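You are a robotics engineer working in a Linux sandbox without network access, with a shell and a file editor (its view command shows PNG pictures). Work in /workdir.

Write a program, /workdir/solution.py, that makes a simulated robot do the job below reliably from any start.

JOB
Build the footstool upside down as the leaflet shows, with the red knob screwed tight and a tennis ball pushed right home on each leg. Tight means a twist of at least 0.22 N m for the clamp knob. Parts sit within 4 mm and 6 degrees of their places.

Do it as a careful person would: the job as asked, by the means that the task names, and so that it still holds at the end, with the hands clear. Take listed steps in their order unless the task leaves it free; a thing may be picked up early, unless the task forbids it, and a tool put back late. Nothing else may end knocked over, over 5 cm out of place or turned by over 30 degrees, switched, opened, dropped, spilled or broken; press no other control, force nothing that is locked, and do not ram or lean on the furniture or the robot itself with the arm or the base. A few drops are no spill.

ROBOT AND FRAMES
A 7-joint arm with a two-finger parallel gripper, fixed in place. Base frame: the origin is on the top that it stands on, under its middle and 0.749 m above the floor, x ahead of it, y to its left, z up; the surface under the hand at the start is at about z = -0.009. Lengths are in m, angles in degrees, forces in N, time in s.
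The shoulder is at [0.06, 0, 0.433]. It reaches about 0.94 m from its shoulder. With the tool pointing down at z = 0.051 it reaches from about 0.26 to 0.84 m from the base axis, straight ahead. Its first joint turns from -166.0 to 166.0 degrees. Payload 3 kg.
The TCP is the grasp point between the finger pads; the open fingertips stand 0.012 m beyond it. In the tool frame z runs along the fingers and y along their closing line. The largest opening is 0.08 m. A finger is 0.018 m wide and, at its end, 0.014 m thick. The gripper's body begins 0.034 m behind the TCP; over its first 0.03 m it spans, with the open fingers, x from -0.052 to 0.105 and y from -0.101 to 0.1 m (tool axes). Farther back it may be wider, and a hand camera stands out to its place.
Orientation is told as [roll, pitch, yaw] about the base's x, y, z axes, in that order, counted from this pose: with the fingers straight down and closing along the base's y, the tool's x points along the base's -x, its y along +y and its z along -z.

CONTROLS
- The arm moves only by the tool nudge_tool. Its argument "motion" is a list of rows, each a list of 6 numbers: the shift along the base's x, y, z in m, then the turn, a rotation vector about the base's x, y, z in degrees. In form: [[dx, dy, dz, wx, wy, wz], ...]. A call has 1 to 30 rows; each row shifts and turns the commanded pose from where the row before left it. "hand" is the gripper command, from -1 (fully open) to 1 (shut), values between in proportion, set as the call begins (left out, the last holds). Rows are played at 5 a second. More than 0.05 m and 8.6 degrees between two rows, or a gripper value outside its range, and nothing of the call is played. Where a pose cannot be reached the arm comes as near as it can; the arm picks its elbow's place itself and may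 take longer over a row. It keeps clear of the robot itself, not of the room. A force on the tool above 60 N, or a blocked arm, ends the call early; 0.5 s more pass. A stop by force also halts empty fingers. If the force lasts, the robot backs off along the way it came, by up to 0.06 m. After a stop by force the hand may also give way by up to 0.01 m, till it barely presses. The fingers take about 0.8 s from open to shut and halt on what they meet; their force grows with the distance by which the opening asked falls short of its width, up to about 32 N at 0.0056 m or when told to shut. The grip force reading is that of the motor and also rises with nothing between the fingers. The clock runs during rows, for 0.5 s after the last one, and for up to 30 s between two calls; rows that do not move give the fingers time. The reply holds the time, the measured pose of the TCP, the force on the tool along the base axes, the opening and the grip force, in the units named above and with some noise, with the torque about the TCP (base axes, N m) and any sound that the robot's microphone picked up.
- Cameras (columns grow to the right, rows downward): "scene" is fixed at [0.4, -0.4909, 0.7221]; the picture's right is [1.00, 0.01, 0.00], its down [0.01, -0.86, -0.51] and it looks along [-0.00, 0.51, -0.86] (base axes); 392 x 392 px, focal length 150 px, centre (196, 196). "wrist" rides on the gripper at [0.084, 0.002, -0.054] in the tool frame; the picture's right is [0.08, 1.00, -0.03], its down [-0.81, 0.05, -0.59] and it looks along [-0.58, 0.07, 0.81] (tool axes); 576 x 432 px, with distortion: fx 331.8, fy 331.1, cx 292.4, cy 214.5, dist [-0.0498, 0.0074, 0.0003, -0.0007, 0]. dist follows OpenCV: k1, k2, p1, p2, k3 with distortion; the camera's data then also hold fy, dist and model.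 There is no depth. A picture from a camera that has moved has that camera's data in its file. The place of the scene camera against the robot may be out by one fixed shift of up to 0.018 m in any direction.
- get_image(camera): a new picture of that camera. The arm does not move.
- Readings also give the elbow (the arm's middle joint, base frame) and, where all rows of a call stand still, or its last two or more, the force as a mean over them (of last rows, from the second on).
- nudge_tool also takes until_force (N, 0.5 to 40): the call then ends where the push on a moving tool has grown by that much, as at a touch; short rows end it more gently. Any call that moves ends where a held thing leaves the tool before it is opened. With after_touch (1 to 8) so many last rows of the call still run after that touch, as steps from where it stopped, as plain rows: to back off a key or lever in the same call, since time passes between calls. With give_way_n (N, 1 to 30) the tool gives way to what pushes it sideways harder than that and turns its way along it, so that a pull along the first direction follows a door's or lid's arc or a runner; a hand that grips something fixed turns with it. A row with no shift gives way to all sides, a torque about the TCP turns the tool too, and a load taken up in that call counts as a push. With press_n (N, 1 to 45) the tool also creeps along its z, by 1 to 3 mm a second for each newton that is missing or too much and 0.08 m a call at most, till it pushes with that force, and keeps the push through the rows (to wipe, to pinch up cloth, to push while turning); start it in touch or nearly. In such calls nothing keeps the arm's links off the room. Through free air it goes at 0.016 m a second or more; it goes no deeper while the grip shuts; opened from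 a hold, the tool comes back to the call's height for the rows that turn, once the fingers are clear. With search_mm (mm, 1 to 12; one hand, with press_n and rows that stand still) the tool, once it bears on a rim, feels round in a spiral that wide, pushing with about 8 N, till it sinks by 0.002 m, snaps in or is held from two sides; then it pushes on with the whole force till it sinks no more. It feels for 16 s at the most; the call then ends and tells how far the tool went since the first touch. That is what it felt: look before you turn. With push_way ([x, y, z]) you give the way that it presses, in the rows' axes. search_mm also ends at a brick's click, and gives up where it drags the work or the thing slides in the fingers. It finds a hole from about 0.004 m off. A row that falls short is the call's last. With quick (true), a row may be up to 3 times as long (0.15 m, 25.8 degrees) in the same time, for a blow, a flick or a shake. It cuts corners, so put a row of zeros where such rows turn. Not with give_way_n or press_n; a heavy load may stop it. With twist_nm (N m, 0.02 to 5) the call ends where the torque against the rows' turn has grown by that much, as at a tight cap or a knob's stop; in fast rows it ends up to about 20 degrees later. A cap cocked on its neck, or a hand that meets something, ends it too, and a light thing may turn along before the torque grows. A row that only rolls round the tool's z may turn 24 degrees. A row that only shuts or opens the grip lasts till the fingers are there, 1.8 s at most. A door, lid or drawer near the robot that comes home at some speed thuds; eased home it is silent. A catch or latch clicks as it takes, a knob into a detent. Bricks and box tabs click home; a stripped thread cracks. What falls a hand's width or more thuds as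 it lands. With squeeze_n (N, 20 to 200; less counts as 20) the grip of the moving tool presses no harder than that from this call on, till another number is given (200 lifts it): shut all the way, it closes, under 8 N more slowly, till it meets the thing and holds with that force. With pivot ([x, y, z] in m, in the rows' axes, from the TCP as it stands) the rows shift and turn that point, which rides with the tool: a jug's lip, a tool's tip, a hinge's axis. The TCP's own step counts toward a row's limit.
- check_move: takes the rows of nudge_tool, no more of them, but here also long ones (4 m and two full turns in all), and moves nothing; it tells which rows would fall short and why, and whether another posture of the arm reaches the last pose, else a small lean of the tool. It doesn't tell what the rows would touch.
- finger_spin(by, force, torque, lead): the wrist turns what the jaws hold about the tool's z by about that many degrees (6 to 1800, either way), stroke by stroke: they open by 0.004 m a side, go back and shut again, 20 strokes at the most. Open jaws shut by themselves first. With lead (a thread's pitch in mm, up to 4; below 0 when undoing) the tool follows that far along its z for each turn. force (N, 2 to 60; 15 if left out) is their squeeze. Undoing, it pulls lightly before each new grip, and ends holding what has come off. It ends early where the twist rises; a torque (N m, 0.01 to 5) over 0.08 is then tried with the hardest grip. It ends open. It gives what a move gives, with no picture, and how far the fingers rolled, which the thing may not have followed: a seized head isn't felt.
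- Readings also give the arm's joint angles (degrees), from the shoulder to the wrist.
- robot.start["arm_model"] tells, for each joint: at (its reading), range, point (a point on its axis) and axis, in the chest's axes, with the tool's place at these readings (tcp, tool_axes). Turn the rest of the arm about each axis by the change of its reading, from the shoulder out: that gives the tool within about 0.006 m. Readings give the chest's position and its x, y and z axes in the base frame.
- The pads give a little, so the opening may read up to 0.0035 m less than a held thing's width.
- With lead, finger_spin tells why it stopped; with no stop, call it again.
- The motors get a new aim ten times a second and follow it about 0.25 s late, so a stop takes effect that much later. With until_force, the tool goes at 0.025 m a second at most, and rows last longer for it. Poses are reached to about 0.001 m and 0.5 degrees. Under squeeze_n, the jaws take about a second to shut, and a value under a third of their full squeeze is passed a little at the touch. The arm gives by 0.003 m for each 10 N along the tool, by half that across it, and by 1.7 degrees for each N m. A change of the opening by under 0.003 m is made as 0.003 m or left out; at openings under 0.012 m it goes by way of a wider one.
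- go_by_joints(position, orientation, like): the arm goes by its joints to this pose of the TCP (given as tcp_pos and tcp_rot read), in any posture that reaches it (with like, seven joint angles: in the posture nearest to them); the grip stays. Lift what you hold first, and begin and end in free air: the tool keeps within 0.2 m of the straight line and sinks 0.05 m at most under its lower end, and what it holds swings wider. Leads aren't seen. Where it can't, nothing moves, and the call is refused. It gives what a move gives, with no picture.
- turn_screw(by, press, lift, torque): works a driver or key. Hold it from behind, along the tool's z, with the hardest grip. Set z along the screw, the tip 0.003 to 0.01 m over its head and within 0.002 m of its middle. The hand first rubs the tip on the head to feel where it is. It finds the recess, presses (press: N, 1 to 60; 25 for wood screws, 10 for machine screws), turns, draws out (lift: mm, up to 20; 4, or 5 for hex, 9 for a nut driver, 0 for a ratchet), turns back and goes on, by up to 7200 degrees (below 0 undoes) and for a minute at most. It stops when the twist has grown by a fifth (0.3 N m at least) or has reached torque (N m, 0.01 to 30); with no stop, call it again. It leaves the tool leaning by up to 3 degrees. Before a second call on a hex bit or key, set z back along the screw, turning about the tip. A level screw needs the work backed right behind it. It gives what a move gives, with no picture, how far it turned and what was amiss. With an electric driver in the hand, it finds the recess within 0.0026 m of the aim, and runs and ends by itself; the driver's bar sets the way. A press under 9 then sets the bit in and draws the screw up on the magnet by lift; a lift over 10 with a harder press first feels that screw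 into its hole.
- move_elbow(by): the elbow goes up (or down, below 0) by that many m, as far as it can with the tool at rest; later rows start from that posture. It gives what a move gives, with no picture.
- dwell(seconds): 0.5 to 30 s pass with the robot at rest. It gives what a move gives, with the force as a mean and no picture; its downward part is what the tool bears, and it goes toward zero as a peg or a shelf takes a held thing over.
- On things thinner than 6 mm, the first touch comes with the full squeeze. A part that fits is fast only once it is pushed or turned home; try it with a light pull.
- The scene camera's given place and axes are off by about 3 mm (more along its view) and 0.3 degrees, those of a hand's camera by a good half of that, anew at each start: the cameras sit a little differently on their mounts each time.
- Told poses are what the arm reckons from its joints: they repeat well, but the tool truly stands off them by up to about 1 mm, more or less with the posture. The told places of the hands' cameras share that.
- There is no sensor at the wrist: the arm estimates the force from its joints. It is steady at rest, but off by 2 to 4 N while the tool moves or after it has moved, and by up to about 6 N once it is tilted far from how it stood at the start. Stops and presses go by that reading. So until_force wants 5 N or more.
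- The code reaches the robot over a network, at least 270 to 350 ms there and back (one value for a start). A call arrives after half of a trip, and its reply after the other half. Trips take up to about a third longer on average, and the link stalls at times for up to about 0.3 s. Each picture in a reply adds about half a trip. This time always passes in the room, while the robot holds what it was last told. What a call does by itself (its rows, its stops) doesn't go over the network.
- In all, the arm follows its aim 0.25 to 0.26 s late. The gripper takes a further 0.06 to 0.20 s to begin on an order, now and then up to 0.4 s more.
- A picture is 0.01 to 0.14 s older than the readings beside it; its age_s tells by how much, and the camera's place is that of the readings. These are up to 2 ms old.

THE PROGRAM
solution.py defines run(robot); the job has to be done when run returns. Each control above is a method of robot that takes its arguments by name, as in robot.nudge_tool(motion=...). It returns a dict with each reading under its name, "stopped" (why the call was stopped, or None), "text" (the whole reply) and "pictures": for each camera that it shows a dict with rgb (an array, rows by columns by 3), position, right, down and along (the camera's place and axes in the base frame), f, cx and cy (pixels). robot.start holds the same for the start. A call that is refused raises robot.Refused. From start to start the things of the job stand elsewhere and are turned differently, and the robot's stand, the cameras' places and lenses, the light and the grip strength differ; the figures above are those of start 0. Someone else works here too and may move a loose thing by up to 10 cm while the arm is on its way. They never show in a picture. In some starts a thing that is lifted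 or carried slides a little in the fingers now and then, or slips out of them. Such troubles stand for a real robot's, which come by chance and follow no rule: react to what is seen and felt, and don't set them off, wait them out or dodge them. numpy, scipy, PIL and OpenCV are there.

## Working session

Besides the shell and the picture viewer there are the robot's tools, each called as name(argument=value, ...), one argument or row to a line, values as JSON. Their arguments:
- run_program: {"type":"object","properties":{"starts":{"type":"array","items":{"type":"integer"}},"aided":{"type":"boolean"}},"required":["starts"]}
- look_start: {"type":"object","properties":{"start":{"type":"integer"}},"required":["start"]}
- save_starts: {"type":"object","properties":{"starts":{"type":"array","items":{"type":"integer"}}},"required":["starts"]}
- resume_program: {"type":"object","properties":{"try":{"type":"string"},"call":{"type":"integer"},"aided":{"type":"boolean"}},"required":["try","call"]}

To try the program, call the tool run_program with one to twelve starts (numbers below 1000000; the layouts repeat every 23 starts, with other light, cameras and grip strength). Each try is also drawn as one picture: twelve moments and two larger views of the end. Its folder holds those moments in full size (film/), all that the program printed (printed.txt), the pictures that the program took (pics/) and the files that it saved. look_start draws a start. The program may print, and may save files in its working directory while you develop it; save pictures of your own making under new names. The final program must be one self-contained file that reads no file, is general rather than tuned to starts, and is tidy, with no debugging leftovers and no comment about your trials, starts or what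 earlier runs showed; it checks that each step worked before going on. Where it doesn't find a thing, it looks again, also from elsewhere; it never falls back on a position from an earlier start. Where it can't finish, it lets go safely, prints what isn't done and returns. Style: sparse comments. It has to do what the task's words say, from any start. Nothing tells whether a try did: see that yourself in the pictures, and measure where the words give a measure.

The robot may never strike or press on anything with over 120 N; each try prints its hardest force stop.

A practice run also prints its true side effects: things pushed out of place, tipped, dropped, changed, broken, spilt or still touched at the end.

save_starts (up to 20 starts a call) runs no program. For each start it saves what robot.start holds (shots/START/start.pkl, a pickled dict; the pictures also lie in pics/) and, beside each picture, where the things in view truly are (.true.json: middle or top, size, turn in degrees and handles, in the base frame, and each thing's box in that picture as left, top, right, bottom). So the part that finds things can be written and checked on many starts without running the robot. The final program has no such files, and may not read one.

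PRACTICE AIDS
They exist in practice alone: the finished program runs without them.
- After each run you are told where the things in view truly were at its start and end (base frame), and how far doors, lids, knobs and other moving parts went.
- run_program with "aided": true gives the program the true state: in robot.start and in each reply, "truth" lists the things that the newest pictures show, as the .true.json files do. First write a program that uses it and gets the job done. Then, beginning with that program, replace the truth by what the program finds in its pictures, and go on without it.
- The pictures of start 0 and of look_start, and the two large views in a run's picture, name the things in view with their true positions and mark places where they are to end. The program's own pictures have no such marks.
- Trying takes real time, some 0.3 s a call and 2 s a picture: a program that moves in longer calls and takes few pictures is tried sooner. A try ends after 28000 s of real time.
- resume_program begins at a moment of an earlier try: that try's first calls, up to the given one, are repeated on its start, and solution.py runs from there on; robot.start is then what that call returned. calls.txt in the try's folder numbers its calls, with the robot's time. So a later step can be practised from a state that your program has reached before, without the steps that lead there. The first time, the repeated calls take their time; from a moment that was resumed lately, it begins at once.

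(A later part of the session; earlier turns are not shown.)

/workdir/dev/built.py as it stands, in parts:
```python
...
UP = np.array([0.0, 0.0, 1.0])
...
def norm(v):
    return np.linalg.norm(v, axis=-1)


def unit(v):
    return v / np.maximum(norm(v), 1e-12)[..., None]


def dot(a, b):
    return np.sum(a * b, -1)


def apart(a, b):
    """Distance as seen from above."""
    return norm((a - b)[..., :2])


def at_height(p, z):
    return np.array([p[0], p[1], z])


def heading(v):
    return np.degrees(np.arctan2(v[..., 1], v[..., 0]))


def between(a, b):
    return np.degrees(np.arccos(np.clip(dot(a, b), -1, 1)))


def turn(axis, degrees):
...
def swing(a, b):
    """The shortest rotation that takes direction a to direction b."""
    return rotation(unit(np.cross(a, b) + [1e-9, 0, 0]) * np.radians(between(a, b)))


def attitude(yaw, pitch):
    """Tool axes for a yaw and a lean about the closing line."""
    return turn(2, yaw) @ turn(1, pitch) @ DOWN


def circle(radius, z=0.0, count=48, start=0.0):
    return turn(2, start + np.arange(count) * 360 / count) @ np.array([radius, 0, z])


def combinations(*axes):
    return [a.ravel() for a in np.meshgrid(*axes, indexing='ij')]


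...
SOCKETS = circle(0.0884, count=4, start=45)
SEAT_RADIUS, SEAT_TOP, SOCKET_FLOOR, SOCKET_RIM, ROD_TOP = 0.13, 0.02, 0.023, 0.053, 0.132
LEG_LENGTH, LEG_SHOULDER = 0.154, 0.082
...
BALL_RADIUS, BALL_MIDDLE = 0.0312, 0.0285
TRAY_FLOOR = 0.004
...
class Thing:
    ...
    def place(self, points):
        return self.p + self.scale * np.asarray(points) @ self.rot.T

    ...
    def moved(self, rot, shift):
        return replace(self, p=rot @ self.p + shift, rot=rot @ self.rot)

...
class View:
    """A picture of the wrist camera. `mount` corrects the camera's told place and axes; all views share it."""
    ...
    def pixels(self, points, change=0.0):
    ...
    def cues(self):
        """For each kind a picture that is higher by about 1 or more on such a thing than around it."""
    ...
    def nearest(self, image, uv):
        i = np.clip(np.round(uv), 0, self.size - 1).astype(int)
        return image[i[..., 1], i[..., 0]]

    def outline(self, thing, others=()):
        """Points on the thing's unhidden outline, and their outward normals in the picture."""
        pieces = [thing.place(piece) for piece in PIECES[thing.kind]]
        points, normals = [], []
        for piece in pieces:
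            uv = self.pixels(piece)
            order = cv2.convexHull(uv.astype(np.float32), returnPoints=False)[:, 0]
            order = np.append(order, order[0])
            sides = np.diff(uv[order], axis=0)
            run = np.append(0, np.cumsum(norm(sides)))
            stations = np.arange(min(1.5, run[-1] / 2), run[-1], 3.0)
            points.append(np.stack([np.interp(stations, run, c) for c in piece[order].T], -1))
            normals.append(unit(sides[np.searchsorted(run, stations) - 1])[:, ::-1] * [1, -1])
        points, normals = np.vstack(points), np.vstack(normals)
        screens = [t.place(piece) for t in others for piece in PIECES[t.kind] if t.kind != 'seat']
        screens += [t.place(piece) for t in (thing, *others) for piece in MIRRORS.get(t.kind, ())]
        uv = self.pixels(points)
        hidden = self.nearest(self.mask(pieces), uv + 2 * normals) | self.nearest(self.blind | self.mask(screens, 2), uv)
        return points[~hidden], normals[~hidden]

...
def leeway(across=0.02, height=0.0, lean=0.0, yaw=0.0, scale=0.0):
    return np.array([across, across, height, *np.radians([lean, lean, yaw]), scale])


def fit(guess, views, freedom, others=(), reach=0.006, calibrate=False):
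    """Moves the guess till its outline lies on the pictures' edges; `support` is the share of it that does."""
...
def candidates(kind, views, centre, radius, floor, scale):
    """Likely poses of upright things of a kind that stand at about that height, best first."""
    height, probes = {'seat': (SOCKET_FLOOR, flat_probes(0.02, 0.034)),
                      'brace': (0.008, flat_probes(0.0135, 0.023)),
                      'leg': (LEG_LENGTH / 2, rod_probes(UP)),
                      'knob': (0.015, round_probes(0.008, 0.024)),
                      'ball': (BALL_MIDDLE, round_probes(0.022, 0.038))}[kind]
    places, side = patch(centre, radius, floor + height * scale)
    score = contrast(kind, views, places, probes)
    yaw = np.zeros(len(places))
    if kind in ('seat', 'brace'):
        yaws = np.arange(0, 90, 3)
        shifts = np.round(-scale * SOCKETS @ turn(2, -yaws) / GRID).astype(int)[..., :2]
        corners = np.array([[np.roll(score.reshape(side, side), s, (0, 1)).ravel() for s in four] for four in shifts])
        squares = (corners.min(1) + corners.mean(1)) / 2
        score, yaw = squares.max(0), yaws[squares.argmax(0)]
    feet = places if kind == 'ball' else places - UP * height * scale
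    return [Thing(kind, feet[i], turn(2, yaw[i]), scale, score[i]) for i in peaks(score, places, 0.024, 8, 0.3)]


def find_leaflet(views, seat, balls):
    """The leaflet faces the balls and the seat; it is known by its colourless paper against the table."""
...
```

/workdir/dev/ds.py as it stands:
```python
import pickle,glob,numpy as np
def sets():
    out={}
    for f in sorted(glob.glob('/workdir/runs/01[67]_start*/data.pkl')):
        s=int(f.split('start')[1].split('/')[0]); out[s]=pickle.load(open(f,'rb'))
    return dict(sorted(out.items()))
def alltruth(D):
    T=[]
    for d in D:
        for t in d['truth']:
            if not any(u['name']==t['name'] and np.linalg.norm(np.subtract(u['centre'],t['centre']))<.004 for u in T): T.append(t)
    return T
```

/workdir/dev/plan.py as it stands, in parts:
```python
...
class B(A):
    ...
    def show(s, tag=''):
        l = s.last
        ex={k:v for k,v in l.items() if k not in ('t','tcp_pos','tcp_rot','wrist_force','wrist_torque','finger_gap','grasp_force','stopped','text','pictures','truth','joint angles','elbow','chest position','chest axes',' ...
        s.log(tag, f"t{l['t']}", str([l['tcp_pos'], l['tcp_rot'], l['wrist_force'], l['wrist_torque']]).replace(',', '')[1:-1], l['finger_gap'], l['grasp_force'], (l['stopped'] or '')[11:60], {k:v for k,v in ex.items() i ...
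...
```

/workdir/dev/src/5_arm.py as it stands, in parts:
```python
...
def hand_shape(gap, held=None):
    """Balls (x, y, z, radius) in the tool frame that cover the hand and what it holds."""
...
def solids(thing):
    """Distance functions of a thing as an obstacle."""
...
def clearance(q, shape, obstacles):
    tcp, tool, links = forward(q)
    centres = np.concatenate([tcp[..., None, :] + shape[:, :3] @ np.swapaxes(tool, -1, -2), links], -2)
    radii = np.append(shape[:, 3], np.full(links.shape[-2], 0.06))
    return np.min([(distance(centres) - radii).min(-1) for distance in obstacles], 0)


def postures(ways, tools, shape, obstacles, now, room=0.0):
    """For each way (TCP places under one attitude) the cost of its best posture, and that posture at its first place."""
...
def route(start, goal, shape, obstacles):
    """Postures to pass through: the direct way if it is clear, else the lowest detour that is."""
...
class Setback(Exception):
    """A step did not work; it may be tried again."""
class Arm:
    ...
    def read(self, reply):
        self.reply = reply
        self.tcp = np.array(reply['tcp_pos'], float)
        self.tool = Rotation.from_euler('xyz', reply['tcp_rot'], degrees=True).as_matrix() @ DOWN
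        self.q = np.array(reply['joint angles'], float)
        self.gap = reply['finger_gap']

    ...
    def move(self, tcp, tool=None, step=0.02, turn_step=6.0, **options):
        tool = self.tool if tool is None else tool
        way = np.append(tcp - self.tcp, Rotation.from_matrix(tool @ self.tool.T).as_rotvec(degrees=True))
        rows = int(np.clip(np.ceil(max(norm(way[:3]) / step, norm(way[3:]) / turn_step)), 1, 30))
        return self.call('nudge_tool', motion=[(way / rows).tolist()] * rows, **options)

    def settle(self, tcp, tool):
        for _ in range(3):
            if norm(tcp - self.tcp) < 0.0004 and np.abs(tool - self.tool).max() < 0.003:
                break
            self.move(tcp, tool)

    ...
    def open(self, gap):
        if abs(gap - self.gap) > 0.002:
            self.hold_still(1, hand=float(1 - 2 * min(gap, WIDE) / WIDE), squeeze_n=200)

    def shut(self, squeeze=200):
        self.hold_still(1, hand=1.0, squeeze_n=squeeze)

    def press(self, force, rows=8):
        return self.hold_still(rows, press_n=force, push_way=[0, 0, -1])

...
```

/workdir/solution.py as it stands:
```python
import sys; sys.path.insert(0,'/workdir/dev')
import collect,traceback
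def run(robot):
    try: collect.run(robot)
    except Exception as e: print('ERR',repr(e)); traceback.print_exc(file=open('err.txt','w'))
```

```bash
cd /workdir/dev && cat >> src/4_search.py <<'E'


SURE = {'seat': 0.8, 'leg': 0.55, 'brace': 0.7, 'knob': 0.75, 'ball': 0.7}
COLOUR = {'leg': -8.8, 'knob': 1.2, 'ball': 1.4}


def coloured(thing, views):
    """Share of the thing's middle, over all views, that has the colour of its kind."""
    if thing.kind not in COLOUR:
        return 1.0
    a, b, radius = RODS[thing.kind][0]
    points = thing.place(np.linspace(a, b, 12) + circle(radius / 3, count=12))
    hits = []
    for view in views:
        uv = view.pixels(points)
        hits += list(view.nearest(view.cues[thing.kind], uv[~view.nearest(view.blind, uv)]) > COLOUR[thing.kind])
    return np.mean(hits) if hits else 0.0


def detect(kind, views, centre, radius, table, scale, known=()):
    """The things of a kind round that place, other than the known ones, surest first."""
    freedom = leeway(height=0.002, yaw=5 * (kind == 'brace'))
    guesses = candidates(kind, views, centre, radius, table + 0.75 * TRAY_FLOOR, scale)
    fits = [fit(guess, views, freedom, known) for guess in guesses if coloured(guess, views) > 0.5]
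    found = []
    for thing in sorted(fits, key=lambda t: -t.support):
        taken = any(distance(thing.middle) < 0.008 for other in (*known, *found) for distance in solids(other))
        if thing.support > SURE[kind] and coloured(thing, views) > 0.6 and not taken:
            found.append(thing)
    return found
E
sed -i 's/peaks(score, places, 0.024, 8, 0.3)/peaks(score, places, 0.024, 14, 0.3)/' src/4_search.py
sed -i "s/for t in others for piece in PIECES\[t.kind\] if t.kind != 'seat'\]/for t in others if t.kind != 'seat' for piece in PIECES.get(t.kind, ())]/" src/3_vision.py
cat > src/6_job.py <<'E'
# ---------------------------------------------------------------- the job

STEPS = [('leg', i) for i in range(4)] + [('brace', 0), ('knob', 0)] + [('ball', i) for i in range(4)]
LEG_TOP = SOCKET_FLOOR + LEG_LENGTH
HOME = {'leg': SOCKET_FLOOR, 'brace': 0.105, 'knob': 0.12, 'ball': LEG_TOP - 0.024}
ENTRY = {'leg': SOCKET_RIM, 'brace': LEG_TOP, 'knob': ROD_TOP, 'ball': LEG_TOP + BALL_MIDDLE}
GRIP_HEIGHT = {'leg': 0.133, 'brace': 0.014, 'knob': 0.02, 'ball': 0.002}
GRIP_WIDTH = {'leg': 0.018, 'brace': 0.04, 'knob': 0.031, 'ball': 0.06}
OPENING = {'leg': 0.05, 'brace': 0.062, 'knob': 0.05, 'ball': WIDE}


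class Job:
    def __init__(self, robot):
        self.arm = Arm(robot)
        self.seat = self.leaflet = None
        self.loose = []
        self.done = []
        self.held = None  # in the tool frame

    # ---- what is where

    @property
    def table(self):
        return self.seat.p[2]

    def goal(self, kind, index, height=None):
        spot = SOCKETS[index] * (kind in ('leg', 'ball'))
        return replace(self.seat, kind=kind, p=self.seat.place(spot + UP * (height or HOME[kind])))

    def fixtures(self):
        return [t for t in (self.seat, self.leaflet) if t] + [self.goal(*step) for step in self.done]

    def missing(self, kind):
        return sum(step[0] == kind and step not in self.done for step in STEPS)

    def obstacles(self, floor, but=None):
        things = [t for t in self.fixtures() + self.loose if t is not but]
        return STAND + [lambda p: 10 * (p[..., 2] - floor)] * 0 + [lambda p: p[..., 2] - floor] + [d for t in things for d in solids(t)]

    def in_hand(self):
        return self.held.moved(self.arm.tool, self.arm.tcp)

    def check_grip(self):
        if self.held and self.arm.gap < 0.55 * GRIP_WIDTH[self.held.kind]:
            lost, self.held = self.in_hand(), None
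            self.loose.insert(0, replace(lost, p=at_height(lost.p, self.table)))
            raise Setback(f'the {lost.kind} slipped out of the fingers')

    def travel(self, q):
        floor = self.table + 0.015 if self.seat else 0.25
        for stop in route(self.arm.q, q, hand_shape(self.arm.gap, self.held), self.obstacles(floor)):
            stopped = self.arm.go(stop)
            self.check_grip()
            if stopped:
                raise Setback(f'the arm was {stopped}')

    # ---- looking

    def look(self, point, distance=0.3, earlier=()):
        """A view of the point along a free line of sight, at an angle to the earlier views."""
        yaws, pitches = combinations(np.arange(0, 360, 15), np.arange(-40, 51, 10))
        tools = attitude(yaws, pitches)
        sights = tools @ self.arm.sight
        places = point - distance * sights - tools @ self.arm.camera
        shape = hand_shape(self.arm.gap, self.held)
        cost, q = postures(places[:, None], tools, shape, self.obstacles(self.table), self.arm.q, room=0.015)
        cost += np.abs(pitches) / 10 + np.abs(between(sights, -UP) - 30) / 10
        cost += 300 * np.maximum(self.table + 0.2 - places[:, 2], 0)
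        for view in earlier:
            cost += np.maximum(42 - between(sights, unit(point - view.eye)), 0) / 2
        lines = point - sights[:, None] * np.linspace(0.04, distance, 14)[:, None]
        for obstacle in self.obstacles(-1):
            if obstacle(point) > 0.02:
                cost += 5 * (obstacle(lines).min(1) < 0.02)
        if not np.isfinite(cost.min()):
            raise Setback('there is no place to look from')
        self.travel(q[cost.argmin()])
        return self.arm.view()

    def look_round(self, point, distance=0.3, count=2):
        views = []
        for _ in range(count):
            views.append(self.look(point, distance, views))
        return views

    def sweep(self, offset=0):
        """Pictures of everything within reach, from high above."""
        views = []
        for azimuth in np.linspace(-100, 100, 6)[::1 if self.arm.q[0] < 0 else -1] - offset:
            for q in ([azimuth, -28, 0, 122, 0, 100, 0], [azimuth * 0.85, -15, 0, 115, 0, 115, 0]):
                self.travel(np.array(q, float))
                views.append(self.arm.view())
        return views

    def take_stock(self, views, centre, radius, kinds=('leg', 'brace', 'knob', 'ball')):
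        """Brings the list of loose parts up to date and returns those that the views show."""
        seen = []
        for kind in filter(self.missing, kinds):
            found = detect(kind, views, centre, radius, self.table, self.seat.scale, self.fixtures())[:self.missing(kind)]
            unseen = [t for t in self.loose if t.kind == kind and all(apart(t.middle, f.middle) > 0.02 for f in found)]
            unseen.sort(key=lambda t: -apart(t.p, centre))
            self.loose = [t for t in self.loose if t.kind != kind] + (found + unseen)[:self.missing(kind)]
            seen += found
        return seen

    def calibrate(self, seat, views, height=0.01):
        self.arm.mount[:] = 0
        return fit(seat, views, leeway(height=height, yaw=5, scale=0.03), reach=0.01, calibrate=True)

    def survey(self):
        self.arm.move(at_height(self.arm.tcp, max(self.arm.tcp[2], 0.43)), step=0.04)
        views = []
        for offset in (0, 20):
            views += self.sweep(offset)
            guesses = candidates('seat', views, SHOULDER + [0.2, 0, 0], 0.9, 0.0, 1.0)[:4]
            seat = max((self.calibrate(guess, views) for guess in guesses), key=lambda t: t.support, default=None)
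            if seat and seat.support > SURE['seat']:
                break
        else:
            raise Setback('the seat is nowhere to be seen')
        self.seat = self.calibrate(seat, views)
        balls = [t.p for t in self.take_stock(views, self.seat.p, 0.55, ('leg', 'ball')) if t.kind == 'ball']
        if not balls:
            raise Setback('the balls are nowhere to be seen')
        self.leaflet = find_leaflet(views, self.seat, np.median(balls, 0))
        self.gauge(views)
        self.take_stock(views, self.seat.p, 0.55)

    def above(self, point, rise, gap, floor):
        """Takes the empty hand, as upright as it gets, to a place from where it can sink to the point."""
        yaws, pitches = combinations(np.arange(0, 360, 15), np.array([0, 5, -5, 10, -10, 20, -20]))
        tools = self.seat.rot @ attitude(yaws, pitches)
        ways = np.tile([point + rise * UP, point], (len(tools), 1, 1))
        cost, q = postures(ways, tools, hand_shape(gap), self.obstacles(floor), self.arm.q)
        cost += np.abs(pitches)
        if not np.isfinite(cost.min()):
            raise Setback('the hand cannot get above the work')
        self.travel(q[cost.argmin()])
        self.arm.settle(ways[0, 0], tools[cost.argmin()])

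    def gauge(self, views):
        """Measures the seat, and with it the camera's mount: pictures with the wrist turned, and a touch on the rod."""
        arm = self.arm
        self.above(self.seat.place(UP * (ROD_TOP + 0.03)), 0.04, WIDE, self.table)
        upright, close = arm.q.copy(), []
        for roll in (100, -45, -190):
            q = np.append(upright[:6], roll)
            if clearance(q, hand_shape(WIDE), self.obstacles(self.table)) > 0.01:
                self.travel(q)
                close.append(arm.view())
        self.seat = self.calibrate(self.seat, views + close)
        self.travel(upright)
        arm.shut()
        top = self.seat.place(UP * ROD_TOP)
        fingertip = np.array([0, 0.006, FINGERTIP])
        arm.settle(top + 0.012 * UP - arm.tool @ fingertip, arm.tool)
        if arm.move(arm.tcp - 0.022 * UP, step=0.001, until_force=6):
            felt = arm.tcp + arm.tool @ fingertip
            for _ in range(2):
                seat = replace(self.seat, p=at_height(self.seat.p, felt[2] - ROD_TOP * self.seat.scale))
                self.seat = self.calibrate(seat, views + close, height=0)
        arm.move(arm.tcp + 0.06 * UP)
        arm.open(WIDE)

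    def track_seat(self, view):
        """Follows the seat in a new picture; if it is not where it was, looks for it."""
        screens = self.fixtures() + [self.in_hand()] if self.held else self.fixtures()
        seat = fit(self.seat, [view], leeway(0.003, yaw=2), screens)
        if seat.support > 0.6:
            self.seat = seat
            return
        views = self.look_round(self.seat.middle, 0.5)
        guesses = [self.seat] + candidates('seat', views, self.seat.p, 0.25, self.table, self.seat.scale)[:3]
        seat = max((fit(g, views, leeway(yaw=5), reach=0.01) for g in guesses), key=lambda t: t.support)
        if seat.support > 0.5:
            quarters = np.round(heading(seat.rot[:, 0] @ self.seat.rot) / 90)
            self.seat = replace(seat, rot=seat.rot @ turn(2, -90 * quarters))
        raise Setback('the seat was not where it had been')

    def find(self, kind):
        """A loose part of that kind as it stands now, and the views that show it."""
        if not any(t.kind == kind for t in self.loose):
            self.take_stock(self.sweep(), self.seat.p, 0.7)
        last = next((t for t in self.loose if t.kind == kind), None)
        if not last:
            raise Setback(f'no {kind} is to be seen')
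        for distance, count, radius in ((0.3, 2, 0.14), (0.45, 3, 0.25)):
            views = self.look_round(last.middle, distance, count)
            found = [t for t in self.take_stock(views, last.middle, radius + 0.09 * (kind == 'brace')) if t.kind == kind]
            if found:
                return min(found, key=lambda t: apart(t.middle, last.middle)), views
        self.loose = [t for t in self.loose if t is not last]
        raise Setback(f'the {kind} is no longer there')

    # ---- taking a part

    def plan_placing(self, held, goal, rise):
        """Cost, posture and tool axes for holding a part `rise` above its goal and sinking it there."""
        tools = goal.rot @ turn(2, np.arange(0, 360, 90 if held.kind == 'brace' else 10)) @ held.rot.T
        ways = (goal.p - tools @ held.p)[:, None] + np.outer([rise + 0.02, rise / 2, 0], UP)
        cost, q = postures(ways, tools, hand_shape(OPENING[held.kind]), self.obstacles(self.table - 0.02), self.arm.q)
        return cost.min(), q[cost.argmin()]

    def plan_grip(self, thing, goal, rise):
        kind = thing.kind
        yaws, pitches = combinations(np.arange(0, 360, 90 if kind == 'brace' else 15), np.arange(-50, 51, 10))
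        tools = thing.rot @ attitude(yaws, pitches)
        tcp = thing.place(UP * GRIP_HEIGHT[kind])
        back = tools[:, :, 2] * (0.08 if kind == 'ball' else 0.06)
        ways = tcp + np.stack([-back, -back / 2, 0 * back, 0 * back + 0.06 * UP], 1)
        cost, q = postures(ways, tools, hand_shape(OPENING[kind]), self.obstacles(self.table - 0.015, thing), self.arm.q)
        cost += np.abs(pitches) / 2
        for i in np.argsort(cost)[:np.isfinite(cost).sum()][:12]:
            held = thing.moved(tools[i].T, -tcp @ tools[i])
            if np.isfinite(self.plan_placing(held, goal, rise)[0]):
                return q[i], tools[i]
        raise Setback(f'the {kind} cannot be gripped where it is')

    def fetch(self, kind, goal, rise):
        arm = self.arm
        arm.open(WIDE)
        thing, views = self.find(kind)
        self.loose.sort(key=lambda t: t is thing)
        q, tool = self.plan_grip(thing, goal, rise)
        self.travel(q)
        others = [t for t in self.fixtures() + self.loose if t is not thing]
        freedom = leeway(0.005, 0.002, lean=1.5 * (kind == 'leg'), yaw=3 * (kind == 'brace'))
        views.append(arm.view())
        fine = fit(thing, views, freedom, others)
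        if fit(fine, views[-1:], leeway(0.0005), others, reach=0).support < 0.45:
            self.loose.sort(key=lambda t: t is not thing)
            raise Setback(f'the {kind} has been moved')
        tcp = fine.place(UP * GRIP_HEIGHT[kind])
        tool = fine.rot @ thing.rot.T @ tool if kind == 'brace' else tool
        arm.open(OPENING[kind])
        arm.settle(tcp - tool[:, 2] * dot(tcp - arm.tcp, tool[:, 2]), tool)
        if arm.move(tcp, tool, step=0.005, until_force=8) and norm(arm.tcp - tcp) > 0.004:
            raise Setback(f'something is in the way of the fingers at the {kind}')
        arm.settle(tcp, tool)
        arm.shut(20 if kind == 'ball' else 200)
        if abs(arm.gap - GRIP_WIDTH[kind] * thing.scale) > 0.004:
            raise Setback(f'the fingers missed the {kind}')
        self.loose.remove(thing)
        self.held = fine.moved(arm.tool.T, -arm.tcp @ arm.tool)
        self.held.p[1] -= self.held.place(UP * GRIP_HEIGHT[kind])[1]
        self.measure_held(arm.view())
        arm.move(arm.tcp + 0.065 * UP, step=0.01)
        self.check_grip()

    def measure_held(self, view):
        thing = self.in_hand()
        seen = fit(thing, [view], leeway(0.003, 0.003, lean=3 * (thing.kind != 'ball'), yaw=2 * (thing.kind == 'brace')))
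        if seen.support > 0.4:
            self.held = seen.moved(view.tool.T, -view.tcp @ view.tool)

    # ---- fitting a part

    def line_up(self, kind, index):
        """Brings the held part just above its entry, by pictures that show both it and the seat."""
        arm = self.arm
        for _ in range(3):
            view = arm.view()
            self.measure_held(view)
            self.track_seat(view)
            thing, goal = self.in_hand(), self.goal(kind, index, ENTRY[kind] + 0.008)
            tool = swing(thing.axis, UP) @ arm.tool
            if kind == 'brace':
                tool = turn(2, 45 - (heading(thing.rot[:, 0] @ goal.rot) + 45) % 90) @ tool
            arm.settle(goal.p - tool @ self.held.p, tool)
            self.check_grip()
            if norm(thing.p - goal.p) < 0.002:
                break

    def short_of(self, kind, index):
        return self.in_hand().p[2] - self.goal(kind, index).p[2]

    def let_go(self):
        self.arm.open(OPENING[self.held.kind])
        self.held = None

    def insert(self, kind, index):
        arm = self.arm
        goal = self.goal(kind, index)
        rise = (ENTRY[kind] - HOME[kind]) * goal.scale + 0.008
        if not self.held:
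            self.fetch(kind, goal, rise)
        cost, q = self.plan_placing(self.held, goal, rise)
        if not np.isfinite(cost):
            raise Setback(f'the {kind} cannot be brought to its place')
        self.travel(q)
        self.line_up(kind, index)
        arm.move(arm.tcp - UP * (self.short_of(kind, index) + 0.004), step=0.003, until_force=8)
        if self.short_of(kind, index) > 0.003:
            arm.press(12)
        self.check_grip()
        if self.short_of(kind, index) > {'leg': 0.005, 'brace': 0.005, 'knob': 0.0098, 'ball': 0.045}[kind]:
            raise Setback(f'the {kind} did not go in')
        self.let_go()
        self.done.append((kind, index))
        if kind == 'knob':
            self.screw_knob()
        arm.move(at_height(arm.tcp, self.table + 0.245))
        view = arm.view()
        self.track_seat(view)
        if kind == 'ball':
            self.press_ball(index)

    def screw_knob(self):
        arm = self.arm
        spot = self.seat.place(UP * LEG_TOP) - UP * (PALM - 0.003)
        tool = swing(arm.tool[:, 2], -UP) @ arm.tool
        for _ in range(8):
            arm.settle(spot, swing(arm.tool[:, 2], -UP) @ arm.tool)
            if arm.call('finger_spin', by=540, force=20, torque=0.3, lead=0.1):
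                break

    def press_ball(self, index):
        arm = self.arm
        ball = self.goal('ball', index)
        arm.shut()
        top = ball.p - arm.tool[:, 2] * (BALL_RADIUS * ball.scale + FINGERTIP)
        arm.settle(at_height(top, arm.tcp[2]), arm.tool)
        arm.move(top - 0.004 * UP, step=0.005, until_force=8)
        arm.press(45, 12)
        arm.move(arm.tcp + 0.05 * UP)

    def back_off(self):
        if not self.held and self.arm.gap < 0.05:
            self.arm.open(0.05)
        self.arm.move(self.arm.tcp + 0.05 * UP)

    def build(self):
        self.survey()
        for step in STEPS:
            for _ in range(4):
                try:
                    self.insert(*step)
                except Setback as setback:
                    print(f'{step[0]}: {setback}')
                    self.back_off()
                if step in self.done:
                    break
            else:
                return


def run(robot):
    Job(robot).build()
E
cat > debug.py <<'E'
"""dev only: wraps the built program with logging"""
import pickle,traceback,time,numpy as np
def wrap(B,robot,main=None):
    np.set_printoptions(precision=1,suppress=True,linewidth=200)
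    f=open('log.txt','w'); state=dict(truth=robot.start.get('truth',[]),n=0); views=[]
    def log(*a): print(*a,file=f,flush=True)
    def short(v):
        if isinstance(v,list) and v and isinstance(v[0],list): return f'{len(v)}x{np.sum(v,0)*[1e3,1e3,1e3,1,1,1]}'
        return np.round(v,3).tolist()
    class R:
        Refused=robot.Refused; start=robot.start
        def __getattr__(s,name):
            def call(**k):
                r=getattr(robot,name)(**k); state['n']+=1
                if 'truth' in r: state['truth']=r['truth']
                if name!='get_image':
                    ex={a:b for a,b in r.items() if a not in ('t','tcp_pos','tcp_rot','wrist_force','wrist_torque','finger_gap','grasp_force','stopped','text','pictures','truth','joint angles','elbow','chest position','chest axes','arm_model') and 'allow' not in a and 'stopped' not in a and 'mean' not in a}
                    arg=np.round(k['like']).astype(int) if 'like' in k else ' '.join(f'{a[:5]}={short(b)}' for a,b in k.items() if a!='push_way')
                    log(f"  #{state['n']} {name[:5]}",arg,'->',f"t{r['t']:.0f}",np.array(r['tcp_pos'])*1e3,np.array(r['tcp_rot']),'F',np.array(r['wrist_force']),'Tz',r['wrist_torque'][2],'gap',round(r['finger_gap']*1e3,1),(r['stopped'] or '')[:70],ex or '')
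                return r
            return call
    def kind(t): return t['name'].split()[-1]
    def true(th):
        T=[t for t in state['truth'] if kind(t)==th.kind]
        if not T: return 'no truth'
        mid=th.place([0,0,.066]) if th.kind=='seat' else th.middle-(th.kind=='ball')*.0013*th.axis
        t=min(T,key=lambda t:np.linalg.norm(t['centre']-mid)); e=(mid-t['centre'])*1e3
        return f"err {e} tool {e@job.arm.tool} tilt {th.tilt:.1f}/{t['tilt']} yaw {B.heading(th.rot[:,0]):.1f}/{t['yaw']}"
    def desc(t): return f"{t.kind} {t.p*1e3} s{t.support:.2f} {true(t)}"
    def hook(cls,name,after=None,before=None):
        old=getattr(cls,name)
        def new(s,*a,**k):
            if before: before(s,*a)
            r=old(s,*a,**k)
            if after: after(s,r,*a)
            return r
        setattr(cls,name,new)
    old=B.View.__init__
    def vinit(s,picture,tcp,tool,gap,mount):
        old(s,picture,tcp,tool,gap,mount); s.n=state['n']; s.i=len(views)
        views.append(dict(n=s.n,args=({k:v for k,v in picture.items() if k!='rgb'},tcp,tool,gap),truth=state['truth'],held=job.held.__dict__.copy() if state.get('job') and job.held else None))
        log(f'  #{s.n} view {s.i}')
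    B.View.__init__=vinit
    stocks=[]
    def stock(s,r,V,c,rad,*a):
        stocks.append(dict(views=[v.i for v in V],centre=c,radius=rad,seat=s.seat.__dict__.copy(),done=list(s.done)))
        for t in r: log(' FOUND',desc(t))
    hook(B.Job,'take_stock',stock)
    hook(B.Job,'calibrate',lambda s,r,*a:log(' CAL',desc(r),f'k {r.scale:.3f}',s.arm.mount*1e3))
    hook(B.Job,'measure_held',lambda s,r,*a:log(' HELD',desc(s.in_hand()),'rel',s.held.p*1e3),lambda s,*a:log(' held?',desc(s.in_hand())))
    hook(B.Job,'track_seat',lambda s,r,*a:log(' SEAT',desc(s.seat)))
    hook(B.Job,'let_go',None,lambda s,*a:log(' LETGO',desc(s.in_hand())))
    hook(B.Job,'insert',None,lambda s,*a:log('STEP',*a,f'cpu {time.process_time():.0f}'))
    def pr(*a): log('PRINT',*a); print(*a)
    B.print=pr
    job=B.Job(R()); state['job']=1; job.log=log; job.state=state; job.desc=desc
    try: (main or B.Job.build)(job)
    except Exception as e: log(traceback.format_exc()); print('CRASH',repr(e))
    log('END',job.done)
    pickle.dump(dict(views=views,stocks=stocks,mount=job.arm.mount,seat=job.seat and job.seat.__dict__,leaflet=job.leaflet and job.leaflet.__dict__),open('data.pkl','wb'))
E
cat > mk.py <<'E'
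import lib,sys
s=open('/workdir/dev/built.py').read()
if 'final' not in sys.argv:
    s+='''

def run(robot):
    import sys; sys.path.insert(0,'/workdir/dev'); import debug
    class M: pass
    m=M(); m.__dict__=globals()
    debug.wrap(m,robot,globals().get('main'))
'''
    for f in sys.argv[1:]: s+=open(f).read()
open('/workdir/solution.py','w').write(s)
E
python3 mk.py
```

```text
(no output)
```

run_program(
  starts=[18],
  aided=true,
)

```text
start 18: the program ran to its end; ended at 577 s after 372 calls; force stops 0; side effects: none; picture: runs/018_start18/film.png
truly, at the start (base frame, m): footstool leg middle [0.82, 0.249, 0.074], turned -25.0 degrees; footstool leg middle [0.348, -0.242, 0.074], turned 33.0 degrees; footstool leg middle [0.772, 0.199, 0.074], turned 104.0 degrees; footstool leg middle [0.289, -0.277, 0.074], turned -3.0 degrees; cross brace middle [0.289, -0.126, 0.003], turned 25.0 degrees; tennis ball middle [0.746, 0.293, 0.026], turned -143.0 degrees; tennis ball middle [0.677, 0.222, 0.026], turned 127.0 degrees; tennis ball middle [0.676, 0.361, 0.026], turned 2.0 degrees; tennis ball middle [0.607, 0.291, 0.026], turned 151.0 degrees; footstool seat middle [0.5, 0.047, 0.059], turned 172.0 degrees; brace tray middle [0.297, -0.158, 0.005], turned -149.0 degrees; footstool leaflet middle [0.886, 0.109, 0.114], turned -134.0 degrees; tennis ball tray middle [0.701, 0.268, 0.005], turned -134.0 degrees
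truly, at the end (base frame, m): footstool leg middle [0.554, -0.025, 0.094], turned 27.0 degrees; footstool leg middle [0.499, 0.371, 0.004], turned -139.0 degrees; footstool leg middle [0.573, 0.102, 0.094], turned 138.0 degrees; footstool leg middle [0.428, -0.007, 0.094], turned 27.0 degrees; cross brace middle [0.431, -0.289, 0.007], turned 41.0 degrees; tennis ball middle [0.746, 0.293, 0.026], turned -143.0 degrees; tennis ball middle [0.678, 0.222, 0.026], turned 127.0 degrees; tennis ball middle [0.676, 0.361, 0.026], turned 2.0 degrees; tennis ball middle [0.607, 0.291, 0.026], turned 151.0 degrees; clamp knob middle [0.382, -0.192, 0.009], turned 130.0 degrees; brace tray middle [0.298, -0.157, 0.005], turned -149.0 degrees; footstool seat middle [0.5, 0.047, 0.059], turned 172.0 degrees
leg: the leg did not go in
leg: the leg did not go in
leg: the leg did not go in
leg: the leg did not go in
leg: the leg did not go in
leg: the leg did not go in
leg: the leg did not go in
leg: the leg did not go in
brace: the brace slipped out of the fingers
brace: the brace has been moved
brace: the brace has been moved
brace: something is in the way of the fingers at the brace
```

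```bash
cd /workdir && grep -v "view" runs/018_start18/log.txt | sed -n '14,95p' | cut -c1-190 | tr -s ' '
```

```text
 CAL seat [498.4 47.8 -4.4] s1.00 no truth k 1.017 [ 1. 0.1 -1.5 -1.4 -2.9 -1.5]
 CAL seat [ 281.8 -119.7 4.3] s0.35 no truth k 0.980 [ 0. 0.6 0.6 -0.9 -0.1 -0.4]
 CAL seat [499.3 47.9 -5.7] s1.00 no truth k 1.019 [ 1. 0.4 -1.5 -1.8 -2.9 -1.5]
 FOUND leg [ 347.6 -240.2 -2.9] s0.82 err [-0.4 1.8 1.6] tool [-0.5 0.6 -2.3] tilt 0.0/0 yaw 0.0/33.0
 FOUND leg [ 288.8 -275.5 -2.8] s0.77 err [-0.2 1.5 1.7] tool [-0.3 0.3 -2.2] tilt 0.0/0 yaw 0.0/-3.0
 FOUND leg [818.2 247.9 -2.8] s0.75 err [-1.8 -1.1 1.7] tool [ 2. 1.7 -0.7] tilt 0.0/0 yaw 0.0/-25.0
 FOUND leg [768.6 198.5 -2.8] s0.66 err [-3.4 -0.5 1.7] tool [ 1.6 3.4 -0.9] tilt 0.0/0 yaw 0.0/104.0
 FOUND ball [606.3 290.3 27.5] s1.00 err [-0.7 -0.7 0.2] tool [0.8 0.6 0.3] tilt 0.0/0 yaw 0.0/151.0
 FOUND ball [676.5 221.8 27.4] s1.00 err [-0.5 -0.2 0.1] tool [ 0.3 0.4 -0. ] tilt 0.0/0 yaw 0.0/127.0
 FOUND ball [674.9 360.8 27.3] s0.93 err [-1.1 -0.2 0. ] tool [0.3 1. 0.2] tilt 0.0/0 yaw 0.0/2.0
 FOUND ball [745.2 292.3 27.1] s0.90 err [-0.8 -0.7 -0.2] tool [0.5 0.8 0.6] tilt 0.0/0 yaw 0.0/-143.0
 #26 go_by [ 6 9 0 148 0 22 -76] -> t42 [499.4 48.1 199.4] [-0.1 0. 81.9] F [-0.7 0.3 0.4] Tz -0.06 gap 80.0 
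 #27 go_by [ 6 9 0 149 0 22 100] -> t47 [499. 47.8 199.3] [ -0.1 0.1 -94.1] F [-1.9 1.1 0.5] Tz 0.0 gap 80.0 
 #29 go_by [ 6 9 0 149 0 22 -45] -> t52 [498.6 48. 199.5] [ 0.1 -0.1 51. ] F [-0.4 -0.1 0.8] Tz -0.07 gap 80.0 
 #31 go_by [ 6 9 0 149 0 22 -190] -> t57 [499.2 47.8 198.9] [ -0.1 0.2 -163.7] F [-0.6 1. 0.8] Tz -0.08 gap 80.0 
 CAL seat [500.6 48.1 -8.3] s1.00 err [ 0.6 1.1 -0.1] tool [ 0.8 -0.9 0.1] tilt 0.0/0 yaw 81.8/172.0 k 1.019 [ 2.1 1.9 -1. -1. -4.1 -1.7]
 #33 go_by [ 6 9 0 149 0 22 -76] -> t62 [499. 47.6 198.9] [ 0. 0.2 81.9] F [-0.8 0.8 1.5] Tz -0.17 gap 80.0 
 #34 nudge motio=1x[0. 0. 0. 0. 0. 0.] hand=1.0 squee=200 -> t64 [498.9 47.6 198.8] [ 0. 0.2 82. ] F [-1. 0.7 1.4] Tz -0.17 gap 0.0 
 #35 nudge motio=3x[ 7.6 -0.3 -48.6 0. 0. 0. ] -> t65 [506.1 47.3 150.6] [ 0.1 0.2 81.9] F [-0.9 0. 1.2] Tz -0.1 gap 0.0 
 #36 nudge motio=1x[ 0.4 -0. -0.4 -0. -0.1 0.1] -> t66 [507.3 48. 150.6] [ 0. 0.2 81.9] F [ 0.5 -0.9 0.7] Tz -0.22 gap 0.0 
 #37 nudge motio=1x[-0.8 -0.7 -0.4 0. -0. 0.1] -> t67 [506.6 46.5 149.4] [ 0. 0.2 82. ] F [0.4 1. 0.5] Tz -0.02 gap 0.0 
 #38 nudge motio=22x[ 0. 0. -22. 0. 0. 0.] until=6 -> t71 [506. 46.3 138.1] [ 0. 0.2 81.9] F [-0.4 -0.2 1.8] Tz -0.04 gap 0.0 stopped in row 15: the force on the tool changed 
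 CAL seat [500.6 48.1 -8.4] s1.00 err [ 0.6 1.1 -0.2] tool [-1.1 -0.4 0.2] tilt 0.0/0 yaw 81.8/172.0 k 1.019 [ 2.1 1.8 -1. -1.1 -4.1 -1.7]
 CAL seat [500.6 48.1 -8.4] s1.00 err [ 0.6 1.1 -0.2] tool [-1.1 -0.4 0.2] tilt 0.0/0 yaw 81.8/172.0 k 1.019 [ 2.1 1.8 -1. -1.1 -4.1 -1.7]
 #39 nudge motio=3x[ 0. 0. 60. 0. 0. 0.] -> t73 [505.8 46.5 198.5] [-0.4 0.1 81.9] F [-1. -0.5 0.8] Tz -0.16 gap 0.0 
 #40 nudge motio=1x[0. 0. 0. 0. 0. 0.] hand=-1.0 squee=200 -> t75 [505.9 46.5 198. ] [-0.4 0.1 81.9] F [-1.1 -0.6 0.9] Tz -0.15 gap 79.6 
 FOUND leg [ 348.5 -241. -5. ] s0.82 err [ 0.5 1. -0.5] tool [-1.1 -0.4 0.5] tilt 0.0/0 yaw 0.0/33.0
 FOUND leg [ 289.5 -276.4 -5. ] s0.77 err [ 0.5 0.6 -0.6] tool [-0.7 -0.4 0.6] tilt 0.0/0 yaw 0.0/-3.0
 FOUND leg [820.9 248.9 -5.5] s0.74 err [ 0.9 -0.1 -1. ] tool [-0.1 -0.9 1. ] tilt 0.0/0 yaw 0.0/-25.0
 FOUND leg [771.3 199.4 -5.7] s0.65 err [-0.7 0.4 -1.2] tool [-0.3 0.7 1.2] tilt 0.0/0 yaw 0.0/104.0
 FOUND brace [ 289.9 -124.7 -5.2] s0.99 err [ 0.9 1.3 -0.6] tool [-1.4 -0.7 0.6] tilt 0.0/0 yaw 24.8/25.0
 FOUND knob [ 400.2 -218.5 -4.9] s0.88 err [1.2 0.5 0.3] tool [-0.6 -1.1 -0.3] tilt 0.0/0 yaw 0.0/179.0
 FOUND ball [607.9 291.4 24.8] s1.00 err [ 0.9 0.4 -2.5] tool [-0.5 -0.8 2.5] tilt 0.0/0 yaw 0.0/151.0
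 FOUND ball [678.5 222.7 24.9] s1.00 err [ 1.5 0.7 -2.4] tool [-0.9 -1.3 2.4] tilt 0.0/0 yaw 0.0/127.0
 FOUND ball [676.6 361.9 24.7] s0.94 err [ 0.6 0.9 -2.6] tool [-1. -0.5 2.6] tilt 0.0/0 yaw 0.0/2.0
 FOUND ball [747.4 293.3 24.6] s0.91 err [ 1.4 0.3 -2.7] tool [-0.5 -1.3 2.7] tilt 0.0/0 yaw 0.0/-143.0
STEP leg 0 cpu 17
 #41 go_by [ -45 -10 0 153 0 37 -120] -> t86 [ 350.9 -288. 294.8] [-0.1 -0.1 74.8] F [-1.1 1.4 0.6] Tz -0.2 gap 79.6 
 #43 go_by [ -33 1 0 140 -4 49 -195] -> t89 [ 431.9 -247.9 284. ] [ -0.1 -9.9 165.2] F [-2. -1.3 1.3] Tz -0.08 gap 79.6 
 FOUND leg [ 289.8 -276.6 -4.6] s0.77 err [ 0.8 0.4 -0.1] tool [ 0.6 -0.6 -0. ] tilt 0.0/0 yaw 0.0/-3.0
 FOUND leg [ 348.7 -241.2 -4.5] s0.75 err [0.7 0.8 0. ] tool [ 0.5 -1. -0.1] tilt 0.0/0 yaw 0.0/33.0
 FOUND knob [ 400. -218.9 -4.4] s1.00 err [1. 0.1 0.8] tool [ 0.8 -0.3 -0.9] tilt 0.0/0 yaw 0.0/179.0
 #45 go_by [ -40 3 0 160 0 16 -115] -> t94 [ 348.9 -241.2 191. ] [ 0. 0.3 74.8] F [-2.7 1.9 1.8] Tz -0.11 gap 79.6 
 #47 nudge motio=1x[0. 0. 0. 0. 0. 0.] hand=-0.25 squee=200 -> t96 [ 349. -241.2 191.2] [ 0. 0.3 74.9] F [-2.7 1.8 1.9] Tz -0.11 gap 49.6 
 #48 nudge motio=1x[-0.1 -0.3 0. 0.3 -0.1 0.1] -> t97 [ 349. -241.2 191.1] [-0.2 -0.4 75. ] F [-1.5 0.5 1.9] Tz 0.08 gap 49.6 
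 #49 nudge motio=1x[-0.1 -0.3 0.1 -0.3 0.3 0. ] -> t98 [ 348.1 -241.7 190.7] [ 0.3 -0.2 74.9] F [0.2 0.9 1.1] Tz -0.06 gap 49.6 
 #50 nudge motio=1x[ 0.8 0.2 0.5 -0.3 -0.2 0.1] -> t99 [ 349.6 -241.4 192.1] [ 0. 0.3 74.9] F [-0.4 1.2 0.2] Tz -0.05 gap 49.6 
 #51 nudge motio=13x[ -0.7 -0.1 -61.1 0.3 -0.1 0.1] until=8 -> t102 [ 347.9 -241.6 130.7] [ 0. 0.2 75.4] F [-0.6 -1.1 -0.2] Tz -0.06 gap 49.6 
 #52 nudge motio=1x[ 1. 0.1 0.3 0.2 -0.1 -0.4] -> t103 [ 348.8 -241.5 130.6] [-0.4 0. 74.9] F [-0.4 -0.4 0.6] Tz -0.05 gap 49.6 
 #53 nudge motio=1x[0.1 0. 0.4 0.1 0.4 0.1] -> t104 [ 348.7 -241.4 131.5] [ 0.3 -0.2 74.9] F [-0.5 0.1 0.6] Tz 0.01 gap 49.6 
 #54 nudge motio=1x[ 0.2 -0.1 -0.5 -0.3 -0.2 0.1] -> t106 [ 349.6 -241.4 130.8] [ 0.2 -0.2 74.9] F [-1.1 -0.2 1.3] Tz -0.09 gap 49.6 
 #55 nudge motio=1x[0. 0. 0. 0. 0. 0.] hand=1.0 squee=200 -> t107 [ 349.3 -241.6 130.8] [ 0. 0.2 75.2] F [-1.1 -0.1 1.6] Tz -0.02 gap 18.7 
 held? leg [ 349. -240.7 -4.5] s0.74 err [ 0.2 0.8 -0.1] tool [-0.8 0. 0. ] tilt 0.4/0 yaw 0.0/33.0
 HELD leg [ 349.5 -241.5 -3.7] s0.73 err [ 0.3 -0. 0.8] tool [-0. -0.3 -0.8] tilt 0.4/0 yaw 0.0/33.0 rel [ -0.6 -0.1 134.5]
 #57 nudge motio=7x[ 0. 0. 65. 0. 0. 0.] -> t110 [ 349.4 -241.6 195.9] [ 0.1 0.2 75.2] F [-1. -0.4 -1.5] Tz -0.14 gap 18.7 
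 #58 go_by [ 17 3 0 156 -1 20 -159] -> t113 [445.8 120.3 207.9] [ -0.1 0.6 177.2] F [-1. -0.4 -0.7] Tz -0.19 gap 18.7 
 held? leg [446.7 120.6 73.5] s0.73 err [ 0.6 -0.6 0.9] tool [ 0.7 0.5 -0.9] tilt 0.1/0 yaw 102.0/135.0
 HELD leg [448.1 121.2 74.3] s0.93 err [1.9 0. 1.8] tool [ 1.9 -0.1 -1.7] tilt 0.2/0 yaw 102.0/135.0 rel [ 0.8 -0.8 133.7]
 SEAT seat [500.1 48.4 -8.4] s1.00 err [ 0.1 1.4 -0.2] tool [ 0. -1.4 0.2] tilt 0.0/0 yaw 81.9/172.0
 #60 nudge motio=2x[ -1.8 -0.4 -20.5 -0.1 0.1 0. ] -> t114 [443.8 120.1 187.4] [ -0.1 0.6 177.1] F [ 0.4 0.9 -0.1] Tz -0.06 gap 18.7 
 held? leg [446.1 121. 53.8] s0.93 err [1.9 0.8 2.3] tool [ 1.9 -0.9 -2.2] tilt 0.2/0 yaw 101.9/135.0
 HELD leg [452.5 120.1 54. ] s0.82 err [3.1 0.5 2.3] tool [ 3.1 -0.7 -2.3] tilt 4.0/0 yaw 101.9/135.0 rel [ 7.3 -0.2 133.4]
 SEAT seat [500.3 48.6 -8.4] s1.00 err [ 0.3 1.6 -0.2] tool [ 0.2 -1.6 0.2] tilt 0.0/0 yaw 81.9/172.0
 #62 nudge motio=1x[ 2.8 -0.1 -0. 0.3 4. 0. ] -> t116 [446.3 119.9 188. ] [ 0.1 -3.5 177. ] F [-0.6 0.7 -1.9] Tz -0.16 gap 18.7 
 #63 nudge motio=1x[ 0.3 0.1 -0.6 0.3 -0.1 0.1] -> t117 [446.6 120.1 187. ] [ 0.2 -3.4 177.1] F [-0.4 0.7 -1.5] Tz -0.17 gap 18.7 
 #64 nudge motio=1x[ 0. -0.1 0.4 0.4 -0. -0. ] -> t118 [446.7 120.2 187.5] [ -0.3 -3.6 177.1] F [-0.2 1.4 -0.2] Tz -0.01 gap 18.7 
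 held? leg [445.7 121.2 53.9] s0.82 err [3. 1. 1.4] tool [ 2.8 -1.2 -1.5] tilt 0.2/4 yaw 101.9/135.0
 HELD leg [452.4 118.8 52.9] s0.70 err [5.2 0.1 0.3] tool [ 5.1 -0.3 -0.6] tilt 3.2/4 yaw 101.9/135.0 rel [ 14.2 1.8 134. ]
 SEAT seat [500.4 48.5 -8.4] s1.00 err [ 0.4 1.5 -0.2] tool [ 0.3 -1.5 0.2] tilt 0.0/0 yaw 81.9/172.0
 #66 nudge motio=1x[ 1.2 -0.4 1. 0.9 3.1 0. ] -> t120 [448.5 119.4 188.3] [ -1.4 -6.3 177.2] F [-1.2 0.8 0.7] Tz -0.19 gap 18.7 
 #67 nudge motio=1x[-0.6 0.4 0.2 -0.3 0.5 0. ] -> t121 [447.3 119.2 188.8] [ -1.3 -6.7 177.2] F [-2.5 0.2 0. ] Tz -0.15 gap 18.7 
 #68 nudge motio=1x[ 0.6 0.6 -0.3 -0.2 0.1 -0. ] -> t122 [448. 120.9 187.8] [ -0.6 -7.1 177.2] F [-1. -0.1 -0.1] Tz -0.08 gap 18.7 
 #69 nudge motio=15x[ 0. 0. -42.1 0. 0. 0. ] until=8 -> t124 [448.5 120.4 179.8] [ -0.7 -6.9 177.1] F [-0.3 1.3 0.4] Tz 0.0 gap 18.7 stopped in row 5: the force on the tool 
 #70 nudge motio=8x[0. 0. 0. 0. 0. 0.] press=12 -> t127 [449.5 120.1 179.5] [ -0.8 -7.2 177.2] F [-1.4 0.6 8.6] Tz 0.0 gap 18.6 
PRINT leg: the leg did not go in
 #71 nudge motio=3x[ 0. 0. 50. 0. 0. 0.] -> t128 [447.9 120.5 226.1] [ -0.6 -7.1 177.1] F [-0.3 -0.6 -0.6] Tz -0.27 gap 18.6 
STEP leg 0 cpu 19
 #72 go_by [ 17 -2 0 152 9 29 -158] -> t130 [471.2 126.9 259.2] [ -4.7 -0.7 167.3] F [-0.6 -0.2 -1.1] Tz -0.19 gap 18.6 
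 #73 go_by [ 17 5 0 152 9 29 -158] -> t131 [447.3 120.1 208.3] [ -0.9 -6.8 167.1] F [-0.4 1. 1.3] Tz 0.04 gap 18.6 
 held? leg [445.7 120.8 73.6] s0.70 err [ 4.8 -1. 0.1] tool [ 4.9 -0.1 -0.6] tilt 0.2/7 yaw 91.9/125.0
 HELD leg [441.3 123.2 75.5] s0.69 err [2.9 0. 2. ] tool [ 2.6 -0.7 -2.3] tilt 2.1/7 yaw 91.8/125.0 rel [ 9.2 0.4 132.6]
 SEAT seat [500.1 48.5 -8.4] s1.00 err [ 0.1 1.5 -0.2] tool [-0.2 -1.4 0.2] tilt 0.0/0 yaw 81.9/172.0
```

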